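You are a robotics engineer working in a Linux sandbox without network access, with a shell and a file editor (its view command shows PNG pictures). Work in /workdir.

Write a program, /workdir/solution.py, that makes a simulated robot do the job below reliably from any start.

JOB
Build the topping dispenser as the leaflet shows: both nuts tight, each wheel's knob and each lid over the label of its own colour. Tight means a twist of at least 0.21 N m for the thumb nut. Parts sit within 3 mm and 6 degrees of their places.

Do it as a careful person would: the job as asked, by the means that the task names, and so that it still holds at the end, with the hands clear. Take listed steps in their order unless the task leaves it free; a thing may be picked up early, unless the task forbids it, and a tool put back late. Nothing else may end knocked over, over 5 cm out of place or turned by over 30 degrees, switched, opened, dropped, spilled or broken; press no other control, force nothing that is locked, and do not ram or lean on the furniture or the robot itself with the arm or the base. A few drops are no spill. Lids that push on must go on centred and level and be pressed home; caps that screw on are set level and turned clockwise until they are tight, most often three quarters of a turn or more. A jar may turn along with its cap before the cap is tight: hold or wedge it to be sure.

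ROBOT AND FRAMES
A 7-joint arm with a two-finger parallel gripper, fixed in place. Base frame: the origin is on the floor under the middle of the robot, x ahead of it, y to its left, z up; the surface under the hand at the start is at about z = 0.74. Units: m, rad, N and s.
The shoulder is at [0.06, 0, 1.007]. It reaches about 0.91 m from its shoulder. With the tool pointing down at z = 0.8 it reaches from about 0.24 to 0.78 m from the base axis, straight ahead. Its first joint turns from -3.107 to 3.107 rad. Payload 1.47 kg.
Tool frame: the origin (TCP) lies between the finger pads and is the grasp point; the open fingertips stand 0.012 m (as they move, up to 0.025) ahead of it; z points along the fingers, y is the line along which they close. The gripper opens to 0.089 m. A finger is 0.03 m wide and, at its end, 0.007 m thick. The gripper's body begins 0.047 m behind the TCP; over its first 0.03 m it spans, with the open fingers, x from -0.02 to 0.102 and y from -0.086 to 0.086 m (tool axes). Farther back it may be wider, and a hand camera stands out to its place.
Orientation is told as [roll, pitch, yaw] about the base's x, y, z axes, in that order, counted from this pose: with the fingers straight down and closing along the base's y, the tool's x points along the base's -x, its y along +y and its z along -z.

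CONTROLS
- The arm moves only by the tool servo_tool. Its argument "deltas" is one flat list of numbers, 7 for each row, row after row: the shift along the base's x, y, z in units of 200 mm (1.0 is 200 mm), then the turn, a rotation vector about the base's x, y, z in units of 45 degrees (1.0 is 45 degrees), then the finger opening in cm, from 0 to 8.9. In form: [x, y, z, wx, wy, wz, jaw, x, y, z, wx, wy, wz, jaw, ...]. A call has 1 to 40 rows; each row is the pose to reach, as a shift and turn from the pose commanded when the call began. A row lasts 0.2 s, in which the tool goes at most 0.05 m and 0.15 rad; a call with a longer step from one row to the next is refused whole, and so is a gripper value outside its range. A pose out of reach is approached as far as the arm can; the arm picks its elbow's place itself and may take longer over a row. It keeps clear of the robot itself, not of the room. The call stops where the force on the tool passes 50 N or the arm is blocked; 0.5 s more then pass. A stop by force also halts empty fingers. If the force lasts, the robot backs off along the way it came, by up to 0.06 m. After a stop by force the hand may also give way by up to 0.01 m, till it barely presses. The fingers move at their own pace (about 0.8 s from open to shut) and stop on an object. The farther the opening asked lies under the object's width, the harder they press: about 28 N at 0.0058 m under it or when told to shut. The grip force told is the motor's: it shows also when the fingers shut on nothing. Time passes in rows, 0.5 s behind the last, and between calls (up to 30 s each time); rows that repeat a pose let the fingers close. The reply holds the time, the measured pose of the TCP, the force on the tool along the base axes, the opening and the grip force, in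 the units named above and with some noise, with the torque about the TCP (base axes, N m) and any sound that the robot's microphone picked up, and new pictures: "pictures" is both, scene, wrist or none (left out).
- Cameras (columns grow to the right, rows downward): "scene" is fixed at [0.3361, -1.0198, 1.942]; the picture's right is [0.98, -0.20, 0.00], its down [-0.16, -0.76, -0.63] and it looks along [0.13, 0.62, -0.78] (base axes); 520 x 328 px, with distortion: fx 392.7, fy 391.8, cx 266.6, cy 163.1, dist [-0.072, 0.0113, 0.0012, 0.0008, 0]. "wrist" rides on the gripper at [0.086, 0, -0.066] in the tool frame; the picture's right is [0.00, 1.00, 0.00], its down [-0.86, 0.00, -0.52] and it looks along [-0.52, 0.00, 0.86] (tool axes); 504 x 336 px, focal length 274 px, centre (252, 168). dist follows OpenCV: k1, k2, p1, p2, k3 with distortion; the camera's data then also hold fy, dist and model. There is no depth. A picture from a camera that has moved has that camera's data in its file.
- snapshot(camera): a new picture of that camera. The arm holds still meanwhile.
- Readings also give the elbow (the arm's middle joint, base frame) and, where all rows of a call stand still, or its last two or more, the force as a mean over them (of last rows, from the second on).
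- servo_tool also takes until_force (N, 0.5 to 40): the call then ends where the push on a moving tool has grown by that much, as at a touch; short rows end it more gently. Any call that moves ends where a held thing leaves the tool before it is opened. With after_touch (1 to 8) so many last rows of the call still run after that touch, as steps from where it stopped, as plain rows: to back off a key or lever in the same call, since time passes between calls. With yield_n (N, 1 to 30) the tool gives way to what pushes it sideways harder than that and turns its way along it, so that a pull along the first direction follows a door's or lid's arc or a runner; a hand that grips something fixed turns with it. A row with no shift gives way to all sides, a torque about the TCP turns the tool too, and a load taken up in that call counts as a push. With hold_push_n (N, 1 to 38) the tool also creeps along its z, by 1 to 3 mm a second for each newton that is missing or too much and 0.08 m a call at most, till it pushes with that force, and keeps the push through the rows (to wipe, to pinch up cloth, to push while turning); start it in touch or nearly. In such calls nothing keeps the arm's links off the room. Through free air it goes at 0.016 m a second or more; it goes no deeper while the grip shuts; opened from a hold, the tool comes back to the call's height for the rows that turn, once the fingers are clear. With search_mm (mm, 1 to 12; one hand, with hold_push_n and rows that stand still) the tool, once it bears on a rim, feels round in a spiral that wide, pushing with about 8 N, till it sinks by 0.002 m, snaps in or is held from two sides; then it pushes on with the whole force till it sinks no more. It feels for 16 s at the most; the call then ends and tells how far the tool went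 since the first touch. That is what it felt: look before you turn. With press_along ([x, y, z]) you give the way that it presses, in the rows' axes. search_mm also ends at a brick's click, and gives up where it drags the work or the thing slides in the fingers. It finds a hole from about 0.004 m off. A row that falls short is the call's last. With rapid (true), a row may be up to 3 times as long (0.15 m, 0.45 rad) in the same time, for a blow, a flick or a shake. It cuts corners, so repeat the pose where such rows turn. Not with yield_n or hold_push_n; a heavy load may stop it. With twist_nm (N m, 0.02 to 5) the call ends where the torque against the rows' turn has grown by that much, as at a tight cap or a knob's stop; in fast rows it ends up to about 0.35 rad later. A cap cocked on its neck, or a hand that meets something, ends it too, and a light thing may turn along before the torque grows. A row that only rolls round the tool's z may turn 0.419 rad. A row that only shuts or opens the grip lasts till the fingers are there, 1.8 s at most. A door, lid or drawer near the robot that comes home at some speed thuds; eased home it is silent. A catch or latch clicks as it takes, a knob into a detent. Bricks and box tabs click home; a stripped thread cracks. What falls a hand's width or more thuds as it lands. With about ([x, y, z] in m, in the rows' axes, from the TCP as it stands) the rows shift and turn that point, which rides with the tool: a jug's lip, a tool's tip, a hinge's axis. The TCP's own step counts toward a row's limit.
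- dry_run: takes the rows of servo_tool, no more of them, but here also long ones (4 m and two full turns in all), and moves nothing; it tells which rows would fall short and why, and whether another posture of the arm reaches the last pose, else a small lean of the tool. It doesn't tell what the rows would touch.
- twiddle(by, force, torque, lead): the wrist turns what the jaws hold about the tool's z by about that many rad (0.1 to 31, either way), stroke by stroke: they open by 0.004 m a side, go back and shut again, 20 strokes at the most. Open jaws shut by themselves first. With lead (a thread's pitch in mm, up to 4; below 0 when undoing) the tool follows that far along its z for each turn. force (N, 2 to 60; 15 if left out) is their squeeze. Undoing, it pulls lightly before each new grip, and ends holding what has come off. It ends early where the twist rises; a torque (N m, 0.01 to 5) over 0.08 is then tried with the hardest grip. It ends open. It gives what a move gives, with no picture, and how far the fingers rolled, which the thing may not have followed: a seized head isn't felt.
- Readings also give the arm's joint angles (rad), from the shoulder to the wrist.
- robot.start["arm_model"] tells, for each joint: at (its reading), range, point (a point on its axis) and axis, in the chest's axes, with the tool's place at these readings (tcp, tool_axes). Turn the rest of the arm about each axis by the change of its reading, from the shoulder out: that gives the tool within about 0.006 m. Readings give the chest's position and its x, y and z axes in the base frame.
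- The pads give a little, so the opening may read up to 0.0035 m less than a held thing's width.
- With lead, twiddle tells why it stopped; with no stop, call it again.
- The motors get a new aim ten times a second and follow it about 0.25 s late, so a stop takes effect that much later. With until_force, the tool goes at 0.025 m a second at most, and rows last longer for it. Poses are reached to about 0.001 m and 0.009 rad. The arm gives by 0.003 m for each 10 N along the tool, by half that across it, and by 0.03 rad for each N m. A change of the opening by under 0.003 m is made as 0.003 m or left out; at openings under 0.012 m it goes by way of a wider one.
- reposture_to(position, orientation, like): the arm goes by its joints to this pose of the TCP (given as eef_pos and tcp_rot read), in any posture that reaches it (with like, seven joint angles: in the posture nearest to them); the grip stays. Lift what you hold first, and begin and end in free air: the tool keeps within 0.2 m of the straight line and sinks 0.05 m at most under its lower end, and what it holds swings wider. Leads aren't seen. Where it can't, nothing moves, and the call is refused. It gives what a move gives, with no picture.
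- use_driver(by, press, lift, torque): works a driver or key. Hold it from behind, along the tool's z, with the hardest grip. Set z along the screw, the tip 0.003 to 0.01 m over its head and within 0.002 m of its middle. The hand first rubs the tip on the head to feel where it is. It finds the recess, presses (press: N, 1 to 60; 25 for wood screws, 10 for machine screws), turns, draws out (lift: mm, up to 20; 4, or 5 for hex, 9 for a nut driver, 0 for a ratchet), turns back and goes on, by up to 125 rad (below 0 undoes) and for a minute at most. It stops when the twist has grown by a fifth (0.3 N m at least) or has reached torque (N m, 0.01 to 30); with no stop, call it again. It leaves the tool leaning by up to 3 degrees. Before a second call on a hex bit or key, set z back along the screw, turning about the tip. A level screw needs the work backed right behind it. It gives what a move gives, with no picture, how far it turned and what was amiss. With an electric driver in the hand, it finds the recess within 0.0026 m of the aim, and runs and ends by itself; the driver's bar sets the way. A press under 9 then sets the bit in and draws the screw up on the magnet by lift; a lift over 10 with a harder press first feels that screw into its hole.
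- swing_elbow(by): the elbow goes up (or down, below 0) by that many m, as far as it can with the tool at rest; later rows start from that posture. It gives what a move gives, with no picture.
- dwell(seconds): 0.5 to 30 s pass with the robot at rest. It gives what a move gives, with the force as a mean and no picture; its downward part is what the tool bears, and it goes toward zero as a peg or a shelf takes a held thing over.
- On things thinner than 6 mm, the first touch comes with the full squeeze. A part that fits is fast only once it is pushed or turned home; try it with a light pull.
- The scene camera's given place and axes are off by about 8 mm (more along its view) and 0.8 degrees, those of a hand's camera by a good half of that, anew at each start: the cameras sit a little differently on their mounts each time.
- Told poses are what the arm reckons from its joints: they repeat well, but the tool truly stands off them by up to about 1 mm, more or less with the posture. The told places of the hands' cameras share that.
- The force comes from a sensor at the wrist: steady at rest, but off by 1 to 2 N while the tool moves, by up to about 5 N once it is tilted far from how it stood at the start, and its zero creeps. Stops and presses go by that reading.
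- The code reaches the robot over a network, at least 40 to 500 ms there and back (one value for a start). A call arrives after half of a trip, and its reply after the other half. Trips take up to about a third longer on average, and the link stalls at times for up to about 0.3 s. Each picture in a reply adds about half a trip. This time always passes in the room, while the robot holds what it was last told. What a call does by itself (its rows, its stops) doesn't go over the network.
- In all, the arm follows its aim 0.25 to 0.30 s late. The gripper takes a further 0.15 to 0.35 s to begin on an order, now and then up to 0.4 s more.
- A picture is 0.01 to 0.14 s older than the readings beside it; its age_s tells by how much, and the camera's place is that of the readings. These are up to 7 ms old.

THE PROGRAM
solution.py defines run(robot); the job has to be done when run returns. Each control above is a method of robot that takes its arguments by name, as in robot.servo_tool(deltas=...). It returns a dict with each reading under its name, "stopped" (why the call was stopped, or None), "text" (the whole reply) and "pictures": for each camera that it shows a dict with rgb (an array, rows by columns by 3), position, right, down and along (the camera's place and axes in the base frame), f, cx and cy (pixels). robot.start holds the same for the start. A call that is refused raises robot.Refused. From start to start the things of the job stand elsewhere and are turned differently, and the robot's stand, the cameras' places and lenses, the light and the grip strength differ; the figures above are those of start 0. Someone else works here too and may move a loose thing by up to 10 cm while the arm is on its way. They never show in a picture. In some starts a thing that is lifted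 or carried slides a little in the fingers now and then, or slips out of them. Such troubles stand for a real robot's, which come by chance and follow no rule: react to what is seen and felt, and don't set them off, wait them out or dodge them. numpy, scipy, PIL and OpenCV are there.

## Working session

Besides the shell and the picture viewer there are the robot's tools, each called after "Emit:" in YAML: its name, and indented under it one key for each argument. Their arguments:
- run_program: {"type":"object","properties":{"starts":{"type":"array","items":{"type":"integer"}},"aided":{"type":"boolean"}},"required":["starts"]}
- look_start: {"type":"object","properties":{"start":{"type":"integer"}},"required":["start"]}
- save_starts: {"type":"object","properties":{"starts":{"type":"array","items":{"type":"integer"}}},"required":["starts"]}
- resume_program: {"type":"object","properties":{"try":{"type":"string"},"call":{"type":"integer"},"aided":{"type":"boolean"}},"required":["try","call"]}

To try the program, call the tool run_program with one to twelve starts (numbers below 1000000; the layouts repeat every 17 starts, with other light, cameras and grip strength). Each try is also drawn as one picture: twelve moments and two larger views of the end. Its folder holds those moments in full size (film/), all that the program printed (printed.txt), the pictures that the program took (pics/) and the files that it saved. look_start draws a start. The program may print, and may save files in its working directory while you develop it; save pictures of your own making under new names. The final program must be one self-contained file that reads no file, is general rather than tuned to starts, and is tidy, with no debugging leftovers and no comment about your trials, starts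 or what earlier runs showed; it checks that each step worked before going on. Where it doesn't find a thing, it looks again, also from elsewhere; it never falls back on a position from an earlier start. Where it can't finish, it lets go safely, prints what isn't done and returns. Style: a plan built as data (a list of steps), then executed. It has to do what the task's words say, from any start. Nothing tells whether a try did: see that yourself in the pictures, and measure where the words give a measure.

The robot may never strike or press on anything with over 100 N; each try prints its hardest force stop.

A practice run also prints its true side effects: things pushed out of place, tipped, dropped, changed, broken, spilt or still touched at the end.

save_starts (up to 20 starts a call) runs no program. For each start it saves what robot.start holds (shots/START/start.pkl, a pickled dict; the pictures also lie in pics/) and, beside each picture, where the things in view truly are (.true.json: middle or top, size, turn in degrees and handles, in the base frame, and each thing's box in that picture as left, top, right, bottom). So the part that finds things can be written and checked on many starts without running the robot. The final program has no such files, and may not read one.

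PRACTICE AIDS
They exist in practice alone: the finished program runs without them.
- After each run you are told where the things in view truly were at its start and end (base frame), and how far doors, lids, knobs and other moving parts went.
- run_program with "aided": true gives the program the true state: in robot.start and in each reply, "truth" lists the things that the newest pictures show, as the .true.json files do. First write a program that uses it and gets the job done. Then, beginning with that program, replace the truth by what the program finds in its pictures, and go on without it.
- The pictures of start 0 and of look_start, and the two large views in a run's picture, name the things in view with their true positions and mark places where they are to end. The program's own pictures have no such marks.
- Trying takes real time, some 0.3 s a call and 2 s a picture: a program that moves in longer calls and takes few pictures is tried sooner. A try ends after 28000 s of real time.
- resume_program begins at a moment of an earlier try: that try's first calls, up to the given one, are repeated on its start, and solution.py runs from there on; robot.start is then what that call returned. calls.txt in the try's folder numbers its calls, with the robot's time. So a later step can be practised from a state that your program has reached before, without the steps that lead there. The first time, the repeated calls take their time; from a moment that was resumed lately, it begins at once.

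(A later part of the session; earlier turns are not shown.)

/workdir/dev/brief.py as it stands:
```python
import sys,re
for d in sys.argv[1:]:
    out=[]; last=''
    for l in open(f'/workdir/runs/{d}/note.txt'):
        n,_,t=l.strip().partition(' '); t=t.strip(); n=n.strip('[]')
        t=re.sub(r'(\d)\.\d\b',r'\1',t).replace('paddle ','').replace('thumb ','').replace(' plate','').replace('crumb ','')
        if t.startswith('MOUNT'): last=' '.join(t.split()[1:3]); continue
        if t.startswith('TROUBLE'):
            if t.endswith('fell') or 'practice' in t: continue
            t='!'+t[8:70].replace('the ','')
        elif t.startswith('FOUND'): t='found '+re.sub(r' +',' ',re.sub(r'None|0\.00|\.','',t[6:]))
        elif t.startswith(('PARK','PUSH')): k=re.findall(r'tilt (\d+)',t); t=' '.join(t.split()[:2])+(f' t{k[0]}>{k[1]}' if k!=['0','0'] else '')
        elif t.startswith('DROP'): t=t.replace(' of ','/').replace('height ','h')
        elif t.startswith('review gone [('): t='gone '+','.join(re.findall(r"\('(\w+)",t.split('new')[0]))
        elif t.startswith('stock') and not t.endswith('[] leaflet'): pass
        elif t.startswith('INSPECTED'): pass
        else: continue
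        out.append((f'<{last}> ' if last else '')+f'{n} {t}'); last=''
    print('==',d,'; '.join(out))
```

Emit:
run_program:
  starts: [307,309,310,312,313,315,316,317,318,319,320,322]

```text
start 307: the program ran to its end; ended at 1342 s after 455 calls; force stops 0; side effects: none; picture: runs/023_start307/film.png
truly, at the start (base frame, m): dispenser stand middle [0.502, -0.023, 0.801], turned -86.0 degrees; crumb tray middle [0.488, -0.381, 0.748], turned -83.0 degrees; tray grate middle [0.751, -0.398, 0.749], turned 76.0 degrees; bridge plate middle [0.384, -0.046, 0.756], turned -85.0 degrees; chute middle [0.737, 0.346, 0.77], turned -58.0 degrees; purple paddle wheel middle [0.383, -0.387, 0.757], turned -92.0 degrees; hopper middle [0.645, 0.211, 0.789], turned 138.0 degrees; purple hopper lid middle [0.65, 0.046, 0.752], turned -121.0 degrees; chute middle [0.485, 0.396, 0.77], turned -169.0 degrees; orange paddle wheel middle [0.391, -0.496, 0.757], turned 45.0 degrees; hopper middle [0.558, 0.296, 0.789], turned -81.0 degrees; orange hopper lid middle [0.343, 0.386, 0.752], turned -146.0 degrees; chute middle [0.363, 0.18, 0.77], turned -107.0 degrees; green paddle wheel middle [0.367, -0.277, 0.757], turned 161.0 degrees; hopper middle [0.53, 0.208, 0.789], turned 162.0 degrees; green hopper lid middle [0.34, 0.298, 0.752], turned -85.0 degrees
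truly, at the end (base frame, m): dispenser stand middle [0.501, -0.023, 0.801], turned -86.0 degrees; crumb tray middle [0.509, -0.023, 0.762], turned -86.0 degrees; tray grate middle [0.508, -0.022, 0.767], turned 94.0 degrees; bridge plate middle [0.51, -0.023, 0.844], turned -86.0 degrees; chute middle [0.516, -0.103, 0.856], turned -86.0 degrees; purple paddle wheel middle [0.495, 0.057, 0.872], turned -86.0 degrees; hopper middle [0.505, 0.057, 0.927], turned 94.0 degrees; purple hopper lid middle [0.505, 0.057, 0.981], turned 94.0 degrees; chute middle [0.504, 0.057, 0.856], turned 94.0 degrees; orange paddle wheel middle [0.5, -0.024, 0.872], turned -86.0 degrees; hopper middle [0.51, -0.023, 0.927], turned -86.0 degrees; orange hopper lid middle [0.511, -0.023, 0.981], turned 94.0 degrees; chute middle [0.51, -0.022, 0.856], turned -86.0 degrees; green paddle wheel middle [0.506, -0.104, 0.872], turned -86.0 degrees; hopper middle [0.516, -0.103, 0.927], turned 94.0 degrees; green hopper lid middle [0.516, -0.103, 0.981], turned -86.0 degrees
The dispenser is built.

start 309: the program ran to its end; ended at 1233 s after 421 calls; force stops 0; side effects: none; picture: runs/023_start309/film.png
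truly, at the start (base frame, m): dispenser stand middle [0.571, 0.013, 0.801], turned -93.0 degrees; crumb tray middle [0.512, -0.297, 0.748], turned -91.0 degrees; tray grate middle [0.608, -0.338, 0.749], turned -92.0 degrees; bridge plate middle [0.425, 0.089, 0.756], turned -96.0 degrees; chute middle [0.427, 0.413, 0.77], turned -119.0 degrees; purple paddle wheel middle [0.411, -0.251, 0.757], turned 49.0 degrees; hopper middle [0.725, 0.191, 0.789], turned -166.0 degrees; purple hopper lid middle [0.536, 0.253, 0.752], turned 178.0 degrees; chute middle [0.554, 0.341, 0.77], turned -102.0 degrees; orange paddle wheel middle [0.404, -0.493, 0.757], turned 111.0 degrees; hopper middle [0.703, 0.34, 0.789], turned 135.0 degrees; orange hopper lid middle [0.561, 0.429, 0.752], turned 69.0 degrees; chute middle [0.437, 0.311, 0.77], turned 152.0 degrees; green paddle wheel middle [0.725, -0.344, 0.757], turned 82.0 degrees; hopper middle [0.72, -0.081, 0.789], turned -54.0 degrees; green hopper lid middle [0.836, 0.319, 0.752], turned -147.0 degrees
truly, at the end (base frame, m): dispenser stand middle [0.571, 0.013, 0.801], turned -93.0 degrees; crumb tray middle [0.578, 0.012, 0.762], turned -93.0 degrees; tray grate middle [0.579, 0.012, 0.767], turned -93.0 degrees; bridge plate middle [0.578, 0.013, 0.844], turned -93.0 degrees; chute middle [0.574, -0.066, 0.856], turned -93.0 degrees; hopper middle [0.584, 0.094, 0.927], turned -93.0 degrees; purple hopper lid middle [0.584, 0.094, 0.981], turned 87.0 degrees; chute middle [0.579, 0.013, 0.856], turned -93.0 degrees; orange paddle wheel middle [0.569, 0.013, 0.872], turned -93.0 degrees; hopper middle [0.574, -0.067, 0.927], turned 87.0 degrees; orange hopper lid middle [0.58, 0.013, 0.981], turned 87.0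 degrees; green paddle wheel middle [0.566, -0.066, 0.872], turned -93.0 degrees; hopper middle [0.579, 0.013, 0.927], turned -93.0 degrees; green hopper lid middle [0.575, -0.067, 0.981], turned -93.0 degrees; thumb nut middle [0.57, -0.135, 0.856], turned 7.0 degrees; bridge rest middle [0.428, 0.055, 0.746], turned -97.0 degrees
mount the right thumb nut: the thumb nut was not between the fingers
The dispenser is built.

start 310: the program ran to its end; ended at 1197 s after 393 calls; force stops 0; side effects: none; picture: runs/023_start310/film.png
truly, at the start (base frame, m): dispenser stand middle [0.448, -0.324, 0.801], turned -93.0 degrees; crumb tray middle [0.396, -0.636, 0.748], turned -95.0 degrees; tray grate middle [0.48, -0.637, 0.749], turned -94.0 degrees; bridge plate middle [0.32, -0.306, 0.756], turned 84.0 degrees; chute middle [0.444, 0.161, 0.77], turned -84.0 degrees; purple paddle wheel middle [0.555, -0.662, 0.757], turned -14.0 degrees; hopper middle [0.59, 0.018, 0.789], turned 157.0 degrees; purple hopper lid middle [0.306, -0.084, 0.752], turned 179.0 degrees; chute middle [0.676, 0.12, 0.77], turned -55.0 degrees; orange paddle wheel middle [0.266, -0.674, 0.757], turned 59.0 degrees; hopper middle [0.59, -0.185, 0.789], turned 7.0 degrees; orange hopper lid middle [0.477, -0.015, 0.752], turned -101.0 degrees; chute middle [0.57, -0.077, 0.77], turned -1.0 degrees; green paddle wheel middle [0.312, -0.55, 0.757], turned -48.0 degrees; hopper middle [0.584, -0.314, 0.789], turned -131.0 degrees; green hopper lid middle [0.347, 0.035, 0.752], turned -141.0 degrees
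truly, at the end (base frame, m): dispenser stand middle [0.448, -0.324, 0.801], turned -93.0 degrees; crumb tray middle [0.456, -0.324, 0.762], turned -93.0 degrees; tray grate middle [0.456, -0.324, 0.767], turned -93.0 degrees; bridge plate middle [0.456, -0.325, 0.844], turned 87.0 degrees; chute middle [0.46, -0.246, 0.856], turned -93.0 degrees; purple paddle wheel middle [0.451, -0.246, 0.872], turned -93.0 degrees; hopper middle [0.46, -0.246, 0.927], turned 87.0 degrees; purple hopper lid middle [0.461, -0.246, 0.981], turned 87.0 degrees; chute middle [0.456, -0.326, 0.856], turned -93.0 degrees; orange paddle wheel middle [0.448, -0.326, 0.872], turned -93.0 degrees; hopper middle [0.457, -0.326, 0.927], turned -93.0 degrees; orange hopper lid middle [0.457, -0.327, 0.981], turned -93.0 degrees; chute middle [0.452, -0.405, 0.856], turned 87.0 degrees; green paddle wheel middle [0.442, -0.405, 0.872], turned -93.0 degrees; hopper middle [0.452, -0.406, 0.927], turned 87.0 degrees; green hopper lid middle [0.452, -0.406, 0.981], turned 87.0 degrees
The dispenser is built.

start 312: the program ran to its end; ended at 1184 s after 368 calls; force stops 0; side effects: none; picture: runs/023_start312/film.png
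truly, at the start (base frame, m): dispenser stand middle [0.462, 0.014, 0.801], turned -93.0 degrees; crumb tray middle [0.427, -0.294, 0.748], turned 84.0 degrees; tray grate middle [0.541, -0.365, 0.749], turned 103.0 degrees; bridge plate middle [0.313, 0.01, 0.756], turned -105.0 degrees; chute middle [0.414, 0.472, 0.77], turned -13.0 degrees; purple paddle wheel middle [0.292, -0.29, 0.757], turned -77.0 degrees; hopper middle [0.674, 0.414, 0.789], turned -91.0 degrees; purple hopper lid middle [0.593, 0.031, 0.752], turned -11.0 degrees; chute middle [0.425, 0.327, 0.77], turned 92.0 degrees; orange paddle wheel middle [0.331, -0.435, 0.757], turned -172.0 degrees; hopper middle [0.56, 0.333, 0.789], turned -94.0 degrees; orange hopper lid middle [0.501, 0.463, 0.752], turned -79.0 degrees; chute middle [0.384, 0.248, 0.77], turned -80.0 degrees; green paddle wheel middle [0.34, -0.216, 0.757], turned -103.0 degrees; hopper middle [0.532, 0.235, 0.789], turned -102.0 degrees; green hopper lid middle [0.687, 0.3, 0.752], turned -89.0 degrees
truly, at the end (base frame, m): dispenser stand middle [0.462, 0.014, 0.801], turned -93.0 degrees; crumb tray middle [0.47, 0.013, 0.762], turned 87.0 degrees; tray grate middle [0.47, 0.013, 0.767], turned 86.0 degrees; bridge plate middle [0.469, 0.013, 0.844], turned -93.0 degrees; hopper middle [0.465, -0.066, 0.927], turned -93.0 degrees; purple hopper lid middle [0.475, 0.094, 0.981], turned -93.0 degrees; chute middle [0.465, -0.066, 0.856], turned 87.0 degrees; orange paddle wheel middle [0.46, 0.014, 0.872], turned -93.0 degrees; hopper middle [0.47, 0.014, 0.927], turned -94.0 degrees; orange hopper lid middle [0.47, 0.013, 0.981], turned -93.0 degrees; chute middle [0.47, 0.013, 0.856], turned -94.0 degrees;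 green paddle wheel middle [0.456, -0.066, 0.872], turned -93.0 degrees; hopper middle [0.475, 0.093, 0.927], turned -93.0 degrees; green hopper lid middle [0.466, -0.066, 0.981], turned -93.0 degrees; thumb nut middle [0.478, 0.161, 0.856], turned -106.0 degrees; thumb nut middle [0.461, -0.135, 0.856], turned 96.0 degrees
The dispenser is built.

start 313: the program ran to its end; ended at 1391 s after 405 calls; force stops 0; side effects: none; picture: runs/023_start313/film.png
truly, at the start (base frame, m): dispenser stand middle [0.574, 0.067, 0.801], turned -98.0 degrees; crumb tray middle [0.569, -0.305, 0.748], turned -90.0 degrees; tray grate middle [0.762, -0.288, 0.749], turned -11.0 degrees; bridge plate middle [0.425, 0.077, 0.756], turned -92.0 degrees; chute middle [0.498, 0.455, 0.77], turned 75.0 degrees; hopper middle [0.701, 0.404, 0.789], turned -174.0 degrees; purple hopper lid middle [0.761, 0.276, 0.752], turned 141.0 degrees; chute middle [0.448, 0.383, 0.77], turned -100.0 degrees; orange paddle wheel middle [0.451, -0.437, 0.757], turned 148.0 degrees; hopper middle [0.583, 0.417, 0.789], turned 97.0 degrees; orange hopper lid middle [0.812, 0.384, 0.752], turned -90.0 degrees; chute middle [0.464, 0.285, 0.77], turned -91.0 degrees; green paddle wheel middle [0.479, -0.19, 0.757], turned 164.0 degrees; hopper middle [0.553, 0.299, 0.789], turned -87.0 degrees; green hopper lid middle [0.757, 0.107, 0.752], turned -16.0 degrees; thumb nut middle [0.721, -0.132, 0.748], turned -172.0 degrees
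truly, at the end (base frame, m): dispenser stand middle [0.574, 0.067, 0.801], turned -98.0 degrees; crumb tray middle [0.582, 0.065, 0.762], turned -98.0 degrees; tray grate middle [0.582, 0.065, 0.767], turned 82.0 degrees; bridge plate middle [0.583, 0.066, 0.844], turned -98.0 degrees; chute middle [0.583, 0.066, 0.856], turned -98.0 degrees; purple paddle wheel middle [0.584, 0.147, 0.872], turned -98.0 degrees; hopper middle [0.701, 0.404, 0.789], turned -174.0 degrees; purple hopper lid middle [0.761, 0.276, 0.752], turned 141.0 degrees; chute middle [0.593, 0.145, 0.856], turned -98.0 degrees; orange paddle wheel middle [0.572, 0.067, 0.872], turned -98.0 degrees; hopper middle [0.583, 0.417, 0.789], turned 97.0 degrees; orange hopper lid middle [0.812, 0.384, 0.752], turned -90.0 degrees; chute middle [0.572, -0.013, 0.856], turned 82.0 degrees; green paddle wheel middle [0.414, -0.112, 0.757], turned -156.0 degrees; hopper middle [0.553, 0.299, 0.789], turned -87.0 degrees; green hopper lid middle [0.607, -0.212, 0.752], turned -60.0 degrees
mount the right paddle wheel: the part slipped out of the fingers
mount the right paddle wheel: the paddle wheel could not be reached: the hand met something
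mount the right paddle wheel: the paddle wheel could not be reached: the hand met something
mount the right paddle wheel: the paddle wheel could not be reached: the hand met something
mount the right paddle wheel: the paddle wheel could not be reached: the hand met something
mount the right paddle wheel: the paddle wheel could not be reached: the hand met something
Not done: mount the right paddle wheel; mount the left hopper; mount the middle hopper; mount the right hopper; mount the left lid; mount the middle lid; mount the right lid; inspect the dispenser.

start 315: the program ran to its end; ended at 1272 s after 395 calls; force stops 0; side effects: none; picture: runs/023_start315/film.png
truly, at the start (base frame, m): dispenser stand middle [0.571, 0.134, 0.801], turned -79.0 degrees; crumb tray middle [0.572, -0.19, 0.748], turned -90.0 degrees; tray grate middle [0.729, -0.185, 0.749], turned 135.0 degrees; bridge plate middle [0.386, 0.224, 0.756], turned -78.0 degrees; chute middle [0.365, 0.46, 0.77], turned 24.0 degrees; purple paddle wheel middle [0.429, -0.22, 0.757], turned -80.0 degrees; hopper middle [0.661, 0.609, 0.789], turned 97.0 degrees; purple hopper lid middle [0.701, 0.436, 0.752], turned -113.0 degrees; chute middle [0.469, 0.365, 0.77], turned -154.0 degrees; orange paddle wheel middle [0.475, -0.345, 0.757], turned 152.0 degrees; hopper middle [0.469, 0.47, 0.789], turned 10.0 degrees; orange hopper lid middle [0.495, 0.561, 0.752], turned -95.0 degrees; chute middle [0.39, 0.562, 0.77], turned -35.0 degrees; green paddle wheel middle [0.441, -0.056, 0.757], turned 2.0 degrees; hopper middle [0.564, 0.407, 0.789], turned -16.0 degrees; green hopper lid middle [0.706, 0.338, 0.752], turned -162.0 degrees
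truly, at the end (base frame, m): dispenser stand middle [0.569, 0.133, 0.801], turned -79.0 degrees; crumb tray middle [0.577, 0.135, 0.762], turned -79.0 degrees; tray grate middle [0.577, 0.135, 0.767], turned 101.0 degrees; bridge plate middle [0.577, 0.134, 0.844], turned -79.0 degrees; chute middle [0.578, 0.135, 0.856], turned -79.0 degrees; purple paddle wheel middle [0.553, 0.211, 0.872], turned -79.0 degrees; hopper middle [0.594, 0.057, 0.927], turned 101.0 degrees; purple hopper lid middle [0.562, 0.214, 0.981], turned -79.0 degrees; chute middle [0.594, 0.057, 0.856], turned 101.0 degrees; orange paddle wheel middle [0.568, 0.133, 0.872], turned -79.0 degrees; hopper middle [0.562, 0.213, 0.927], turned -79.0 degrees; orange hopper lid middle [0.579, 0.135, 0.981], turned -79.0 degrees; chute middle [0.562, 0.213, 0.856], turned -79.0 degrees; green paddle wheel middle [0.586, 0.055, 0.872], turned -79.0 degrees; hopper middle [0.578, 0.135, 0.927], turned -79.0 degrees; green hopper lid middle [0.594, 0.057, 0.981], turned -79.0 degrees
The dispenser is built.

start 316: the program ran to its end; ended at 1526 s after 526 calls; force stops 0; side effects: none; picture: runs/023_start316/film.png
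truly, at the start (base frame, m): dispenser stand middle [0.501, -0.221, 0.801], turned -132.0 degrees; crumb tray middle [0.326, -0.501, 0.748], turned -126.0 degrees; tray grate middle [0.407, -0.558, 0.749], turned 53.0 degrees; bridge plate middle [0.358, -0.154, 0.755], turned -146.0 degrees; chute middle [0.881, -0.02, 0.77], turned 0.0 degrees; purple paddle wheel middle [0.252, -0.41, 0.757], turned -157.0 degrees; hopper middle [0.81, 0.067, 0.789], turned -88.0 degrees; purple hopper lid middle [0.661, -0.279, 0.752], turned 68.0 degrees; chute middle [0.508, 0.061, 0.77], turned -8.0 degrees; orange paddle wheel middle [0.174, -0.341, 0.757], turned 127.0 degrees; hopper middle [0.83, -0.167, 0.789], turned 14.0 degrees; orange hopper lid middle [0.699, 0.184, 0.752], turned 163.0 degrees; chute middle [0.584, 0.004, 0.77], turned -117.0 degrees; green paddle wheel middle [0.542, -0.421, 0.757], turned 45.0 degrees; hopper middle [0.753, -0.059, 0.789], turned 6.0 degrees; green hopper lid middle [0.628, 0.115, 0.752], turned -117.0 degrees
truly, at the end (base frame, m): dispenser stand middle [0.501, -0.221, 0.801], turned -132.0 degrees; crumb tray middle [0.507, -0.227, 0.762], turned -132.0 degrees; tray grate middle [0.507, -0.227, 0.767], turned 47.0 degrees; bridge plate middle [0.507, -0.226, 0.844], turned -132.0 degrees; chute middle [0.453, -0.286, 0.856], turned 48.0 degrees; purple paddle wheel middle [0.553, -0.162, 0.872], turned -132.0 degrees; hopper middle [0.507, -0.227, 0.927], turned -132.0 degrees; purple hopper lid middle [0.56, -0.167, 0.981], turned 48.0 degrees; chute middle [0.507, -0.227, 0.856], turned -132.0 degrees; orange paddle wheel middle [0.5, -0.22, 0.872], turned -132.0 degrees; hopper middle [0.454, -0.286, 0.927],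 turned 48.0 degrees; orange hopper lid middle [0.508, -0.227, 0.981], turned 48.0 degrees; chute middle [0.561, -0.168, 0.856], turned -132.0 degrees; green paddle wheel middle [0.447, -0.279, 0.872], turned -132.0 degrees; hopper middle [0.561, -0.167, 0.927], turned 48.0 degrees; green hopper lid middle [0.454, -0.287, 0.981], turned -132.0 degrees
mount the crumb tray: the crumb tray could not be reached: the hand met something
mount the middle paddle wheel: the part slipped out of the fingers
The dispenser is built.

start 317: the program ran to its end; ended at 1296 s after 425 calls; force stops 0; side effects: none; picture: runs/023_start317/film.png
truly, at the start (base frame, m): dispenser stand middle [0.555, -0.061, 0.801], turned -100.0 degrees; crumb tray middle [0.438, -0.396, 0.748], turned -103.0 degrees; tray grate middle [0.525, -0.426, 0.749], turned -100.0 degrees; bridge plate middle [0.406, -0.081, 0.756], turned -98.0 degrees; chute middle [0.47, 0.283, 0.77], turned 63.0 degrees; purple paddle wheel middle [0.336, -0.342, 0.757], turned -155.0 degrees; hopper middle [0.835, 0.201, 0.789], turned -101.0 degrees; purple hopper lid middle [0.6, 0.24, 0.752], turned 139.0 degrees; chute middle [0.682, 0.319, 0.77], turned 52.0 degrees; orange paddle wheel middle [0.635, -0.336, 0.757], turned -27.0 degrees; hopper middle [0.773, 0.105, 0.789], turned 144.0 degrees; orange hopper lid middle [0.864, 0.291, 0.752], turned 98.0 degrees; chute middle [0.421, 0.139, 0.77], turned 65.0 degrees; green paddle wheel middle [0.306, -0.538, 0.757], turned 138.0 degrees; hopper middle [0.67, -0.213, 0.789], turned -48.0 degrees; green hopper lid middle [0.511, 0.365, 0.752], turned 161.0 degrees
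truly, at the end (base frame, m): dispenser stand middle [0.555, -0.061, 0.801], turned -100.0 degrees; crumb tray middle [0.563, -0.063, 0.762], turned -100.0 degrees; tray grate middle [0.563, -0.062, 0.767], turned -100.0 degrees; bridge plate middle [0.563, -0.062, 0.844], turned -100.0 degrees; chute middle [0.563, -0.062, 0.856], turned 80.0 degrees; hopper middle [0.549, -0.141, 0.927], turned -100.0 degrees; purple hopper lid middle [0.576, 0.016, 0.981], turned 80.0 degrees; chute middle [0.549, -0.141, 0.856], turned 80.0 degrees; orange paddle wheel middle [0.555, -0.06, 0.872], turned -100.0 degrees; hopper middle [0.563, -0.062, 0.927], turned -100.0 degrees; orange hopper lid middle [0.563, -0.063, 0.981], turned 80.0 degrees; chute middle [0.577, 0.017, 0.856], turned 80.0 degrees; green paddle wheel middle [0.54, -0.139, 0.872], turned -100.0 degrees; hopper middle [0.577, 0.017, 0.927], turned -100.0 degrees; green hopper lid middle [0.549, -0.14, 0.981], turned 80.0 degrees; thumb nut middle [0.537, -0.208, 0.856], turned 28.0 degrees
mount the middle paddle wheel: the paddle wheel was not between the fingers
The dispenser is built.

start 318: the program ran to its end; ended at 1852 s after 569 calls; force stops 0; side effects: none; picture: runs/023_start318/film.png
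truly, at the start (base frame, m): dispenser stand middle [0.388, 0.289, 0.801], turned -80.0 degrees; crumb tray middle [0.454, -0.025, 0.748], turned -90.0 degrees; tray grate middle [0.648, 0.036, 0.749], turned 97.0 degrees; bridge plate middle [0.256, 0.323, 0.756], turned -78.0 degrees; chute middle [0.237, 0.604, 0.77], turned 2.0 degrees; purple paddle wheel middle [0.343, -0.042, 0.757], turned -84.0 degrees; hopper middle [0.405, 0.736, 0.789], turned 105.0 degrees; purple hopper lid middle [0.329, 0.507, 0.752], turned -78.0 degrees; chute middle [0.172, 0.525, 0.77], turned -90.0 degrees; orange paddle wheel middle [0.355, -0.19, 0.757], turned 158.0 degrees; hopper middle [0.449, 0.648, 0.789], turned -79.0 degrees; orange hopper lid middle [0.192, 0.692, 0.752], turned -107.0 degrees; chute middle [0.579, 0.397, 0.77], turned -54.0 degrees; green paddle wheel middle [0.293, 0.025, 0.757], turned -108.0 degrees; hopper middle [0.452, 0.552, 0.789], turned -73.0 degrees; green hopper lid middle [0.334, 0.627, 0.752], turned -91.0 degrees
truly, at the end (base frame, m): dispenser stand middle [0.388, 0.289, 0.801], turned -80.0 degrees; crumb tray middle [0.396, 0.29, 0.762], turned -80.0 degrees; tray grate middle [0.396, 0.289, 0.767], turned 100.0 degrees; bridge plate middle [0.395, 0.289, 0.844], turned -80.0 degrees; chute middle [0.396, 0.289, 0.856], turned -80.0 degrees; purple paddle wheel middle [0.374, 0.367, 0.872], turned -80.0 degrees; hopper middle [0.41, 0.211, 0.927], turned -80.0 degrees; purple hopper lid middle [0.382, 0.369, 0.981], turned -80.0 degrees; orange paddle wheel middle [0.386, 0.288, 0.872], turned -80.0 degrees; hopper middle [0.396, 0.29, 0.927], turned -80.0 degrees; orange hopper lid middle [0.396, 0.29, 0.981], turned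 -80.0 degrees; chute middle [0.382, 0.368, 0.856], turned -80.0 degrees; green paddle wheel middle [0.401, 0.209, 0.872], turned -80.0 degrees; hopper middle [0.382, 0.368, 0.927], turned -80.0 degrees; green hopper lid middle [0.41, 0.212, 0.981], turned -80.0 degrees; thumb nut middle [0.371, 0.436, 0.856], turned -98.0 degrees
mount the crumb tray: the crumb tray was not between the fingers
mount the bridge plate: the part slipped out of the fingers
mount the bridge plate: the bridge plate could not be reached: the hand met something
mount the middle paddle wheel: a move ended early: stopped in row 2: the force on the tool changed by as much as was asked; the commanded pose now lies on the row's line, as far along as the tool got
The dispenser is built.

start 319: the program ran to its end; ended at 1138 s after 378 calls; force stops 0; side effects: none; picture: runs/023_start319/film.png
truly, at the start (base frame, m): dispenser stand middle [0.343, -0.383, 0.801], turned -143.0 degrees; crumb tray middle [0.024, -0.592, 0.748], turned -142.0 degrees; tray grate middle [0.117, -0.632, 0.749], turned -146.0 degrees; bridge plate middle [0.249, -0.28, 0.756], turned -143.0 degrees; chute middle [0.759, -0.431, 0.77], turned -49.0 degrees; purple paddle wheel middle [0.042, -0.483, 0.757], turned 123.0 degrees; hopper middle [0.579, -0.027, 0.789], turned -131.0 degrees; purple hopper lid middle [0.379, -0.55, 0.752], turned 72.0 degrees; chute middle [0.5, -0.097, 0.77], turned 153.0 degrees; orange paddle wheel middle [-0.118, -0.559, 0.757], turned 157.0 degrees; hopper middle [0.645, -0.356, 0.789], turned 23.0 degrees; orange hopper lid middle [0.662, -0.158, 0.752], turned -51.0 degrees; chute middle [0.421, -0.14, 0.77], turned -135.0 degrees; green paddle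 wheel middle [0.027, -0.394, 0.757], turned 45.0 degrees; hopper middle [0.69, -0.258, 0.789], turned 128.0 degrees; green hopper lid middle [0.544, -0.24, 0.752], turned -9.0 degrees
truly, at the end (base frame, m): dispenser stand middle [0.343, -0.383, 0.801], turned -143.0 degrees; crumb tray middle [0.348, -0.39, 0.762], turned -143.0 degrees; tray grate middle [0.348, -0.39, 0.767], turned -143.0 degrees; bridge plate middle [0.348, -0.39, 0.844], turned -143.0 degrees; chute middle [0.284, -0.438, 0.856], turned -143.0 degrees; purple paddle wheel middle [0.406, -0.334, 0.872], turned -143.0 degrees; hopper middle [0.349, -0.39, 0.927], turned -143.0 degrees; purple hopper lid middle [0.412, -0.342, 0.981], turned 37.0 degrees; chute middle [0.348, -0.39, 0.856], turned -143.0 degrees; orange paddle wheel middle [0.342, -0.382, 0.872], turned -143.0 degrees; hopper middle [0.284, -0.438, 0.927], turned 37.0 degrees; orange hopper lid middle [0.349, -0.39, 0.981], turned -143.0 degrees; chute middle [0.412, -0.342, 0.856], turned -143.0 degrees; hopper middle [0.411, -0.341, 0.927], turned 37.0 degrees; green hopper lid middle [0.285, -0.438, 0.981], turned 37.0 degrees; thumb nut middle [0.465, -0.3, 0.856], turned 160.0 degrees
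The dispenser is built.

start 320: the program ran to its end; ended at 1632 s after 574 calls; force stops 0; side effects: none; picture: runs/023_start320/film.png
truly, at the start (base frame, m): dispenser stand middle [0.579, -0.049, 0.801], turned -101.0 degrees; crumb tray middle [0.516, -0.386, 0.748], turned -106.0 degrees; tray grate middle [0.695, -0.426, 0.749], turned -11.0 degrees; bridge plate middle [0.456, -0.022, 0.756], turned -100.0 degrees; chute middle [0.524, 0.41, 0.77], turned 144.0 degrees; purple paddle wheel middle [0.415, -0.34, 0.757], turned 86.0 degrees; hopper middle [0.868, 0.314, 0.789], turned -82.0 degrees; purple hopper lid middle [0.732, -0.047, 0.752], turned 2.0 degrees; chute middle [0.659, 0.204, 0.77], turned -145.0 degrees; orange paddle wheel middle [0.373, -0.447, 0.757], turned -126.0 degrees; hopper middle [0.729, 0.293, 0.789], turned 132.0 degrees; orange hopper lid middle [0.63, 0.342, 0.752], turned -4.0 degrees; chute middle [0.558, 0.242, 0.77], turned -87.0 degrees; green paddle wheel middle [0.43, -0.27, 0.757], turned -97.0 degrees; hopper middle [0.748, 0.111, 0.789], turned 174.0 degrees; green hopper lid middle [0.834, 0.196, 0.752], turned 103.0 degrees
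truly, at the end (base frame, m): dispenser stand middle [0.577, -0.049, 0.801], turned -102.0 degrees; crumb tray middle [0.585, -0.051, 0.762], turned -102.0 degrees; tray grate middle [0.585, -0.052, 0.767], turned 78.0 degrees; bridge plate middle [0.585, -0.052, 0.844], turned -102.0 degrees; chute middle [0.602, 0.026, 0.856], turned 77.0 degrees; purple paddle wheel middle [0.593, 0.028, 0.872], turned -103.0 degrees; hopper middle [0.569, -0.13, 0.927], turned -102.0 degrees; purple hopper lid middle [0.603, 0.026, 0.981], turned 77.0 degrees; chute middle [0.569, -0.13, 0.856], turned -102.0 degrees; orange paddle wheel middle [0.576, -0.05, 0.872], turned -102.0 degrees; hopper middle [0.586, -0.051, 0.927], turned 78.0 degrees; orange hopper lid middle [0.587, -0.052, 0.981], turned -102.0 degrees; chute middle [0.586, -0.051, 0.856], turned -102.0 degrees; green paddle wheel middle [0.56, -0.129, 0.872], turned -102.0 degrees; hopper middle [0.602, 0.027, 0.927], turned -103.0 degrees; green hopper lid middle [0.57, -0.129, 0.981], turned 78.0 degrees
mount the left thumb nut: the thumb nut was not between the fingers
mount the left thumb nut: the part slipped out of the fingers
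The dispenser is built.

start 322: the program ran to its end; ended at 1219 s after 409 calls; force stops 0; side effects: none; picture: runs/023_start322/film.png
truly, at the start (base frame, m): dispenser stand middle [0.588, 0.048, 0.801], turned -96.0 degrees; crumb tray middle [0.604, -0.324, 0.748], turned -70.0 degrees; tray grate middle [0.737, -0.311, 0.749], turned -79.0 degrees; bridge plate middle [0.425, 0.008, 0.756], turned -83.0 degrees; chute middle [0.431, 0.489, 0.77], turned -150.0 degrees; purple paddle wheel middle [0.428, -0.272, 0.757], turned -50.0 degrees; hopper middle [0.632, 0.426, 0.789], turned -89.0 degrees; purple hopper lid middle [0.591, 0.297, 0.752], turned -84.0 degrees; chute middle [0.417, 0.376, 0.77], turned 147.0 degrees; orange paddle wheel middle [0.463, -0.355, 0.757], turned -88.0 degrees; hopper middle [0.691, 0.33, 0.789], turned 44.0 degrees; orange hopper lid middle [0.526, 0.491, 0.752], turned 146.0 degrees; chute middle [0.418, 0.282, 0.77], turned -100.0 degrees; green paddle wheel middle [0.446, -0.459, 0.757], turned 154.0 degrees; hopper middle [0.856, 0.333, 0.789], turned 113.0 degrees; green hopper lid middle [0.515, 0.387, 0.752], turned -88.0 degrees
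truly, at the end (base frame, m): dispenser stand middle [0.588, 0.049, 0.801], turned -96.0 degrees; crumb tray middle [0.596, 0.048, 0.762], turned -96.0 degrees; tray grate middle [0.596, 0.048, 0.767], turned 83.0 degrees; bridge plate middle [0.596, 0.048, 0.844], turned -97.0 degrees; chute middle [0.587, -0.031, 0.856], turned 83.0 degrees; purple paddle wheel middle [0.596, 0.129, 0.872], turned -96.0 degrees; hopper middle [0.587, -0.031, 0.927], turned -98.0 degrees; purple hopper lid middle [0.606, 0.127, 0.981], turned -96.0 degrees; chute middle [0.606, 0.127, 0.856], turned 83.0 degrees; orange paddle wheel middle [0.587, 0.05, 0.872], turned -97.0 degrees; hopper middle [0.597, 0.048, 0.927], turned 83.0 degrees; orange hopper lid middle [0.598, 0.048, 0.981], turned 83.0 degrees; chute middle [0.597, 0.048, 0.856], turned -97.0 degrees; green paddle wheel middle [0.578, -0.03, 0.872], turned -97.0 degrees; hopper middle [0.606, 0.127, 0.927], turned 84.0 degrees; green hopper lid middle [0.588, -0.032, 0.981], turned -98.0 degrees
mount the grate: the part slipped out of the fingers
The dispenser is built.
```

```bash
cd /workdir && ls && python dev/brief.py 023_start313 | tail -80
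```

```text
dev
pics
runs
shots
solution.py
src
start0
tmp1.py
v
== 023_start313 <grate 0> 79 PARK lid; <wheel 80> 233 !part slipped out of fingers; 262 found wheel 80 [ 414 -112 758] t0; <wheel 80> 265 !wheel could not be reached: hand met something; 296 found wheel 80 [ 414 -112 758] t0; <wheel 80> 299 !wheel could not be reached: hand met something; 330 found wheel 80 [ 414 -112 758] t0; <wheel 80> 333 !wheel could not be reached: hand met something; 364 found wheel 80 [ 415 -112 758] t0; <wheel 80> 367 !wheel could not be reached: hand met something; 398 found wheel 80 [ 415 -112 758] t0; <wheel 80> 401 !wheel could not be reached: hand met something
```

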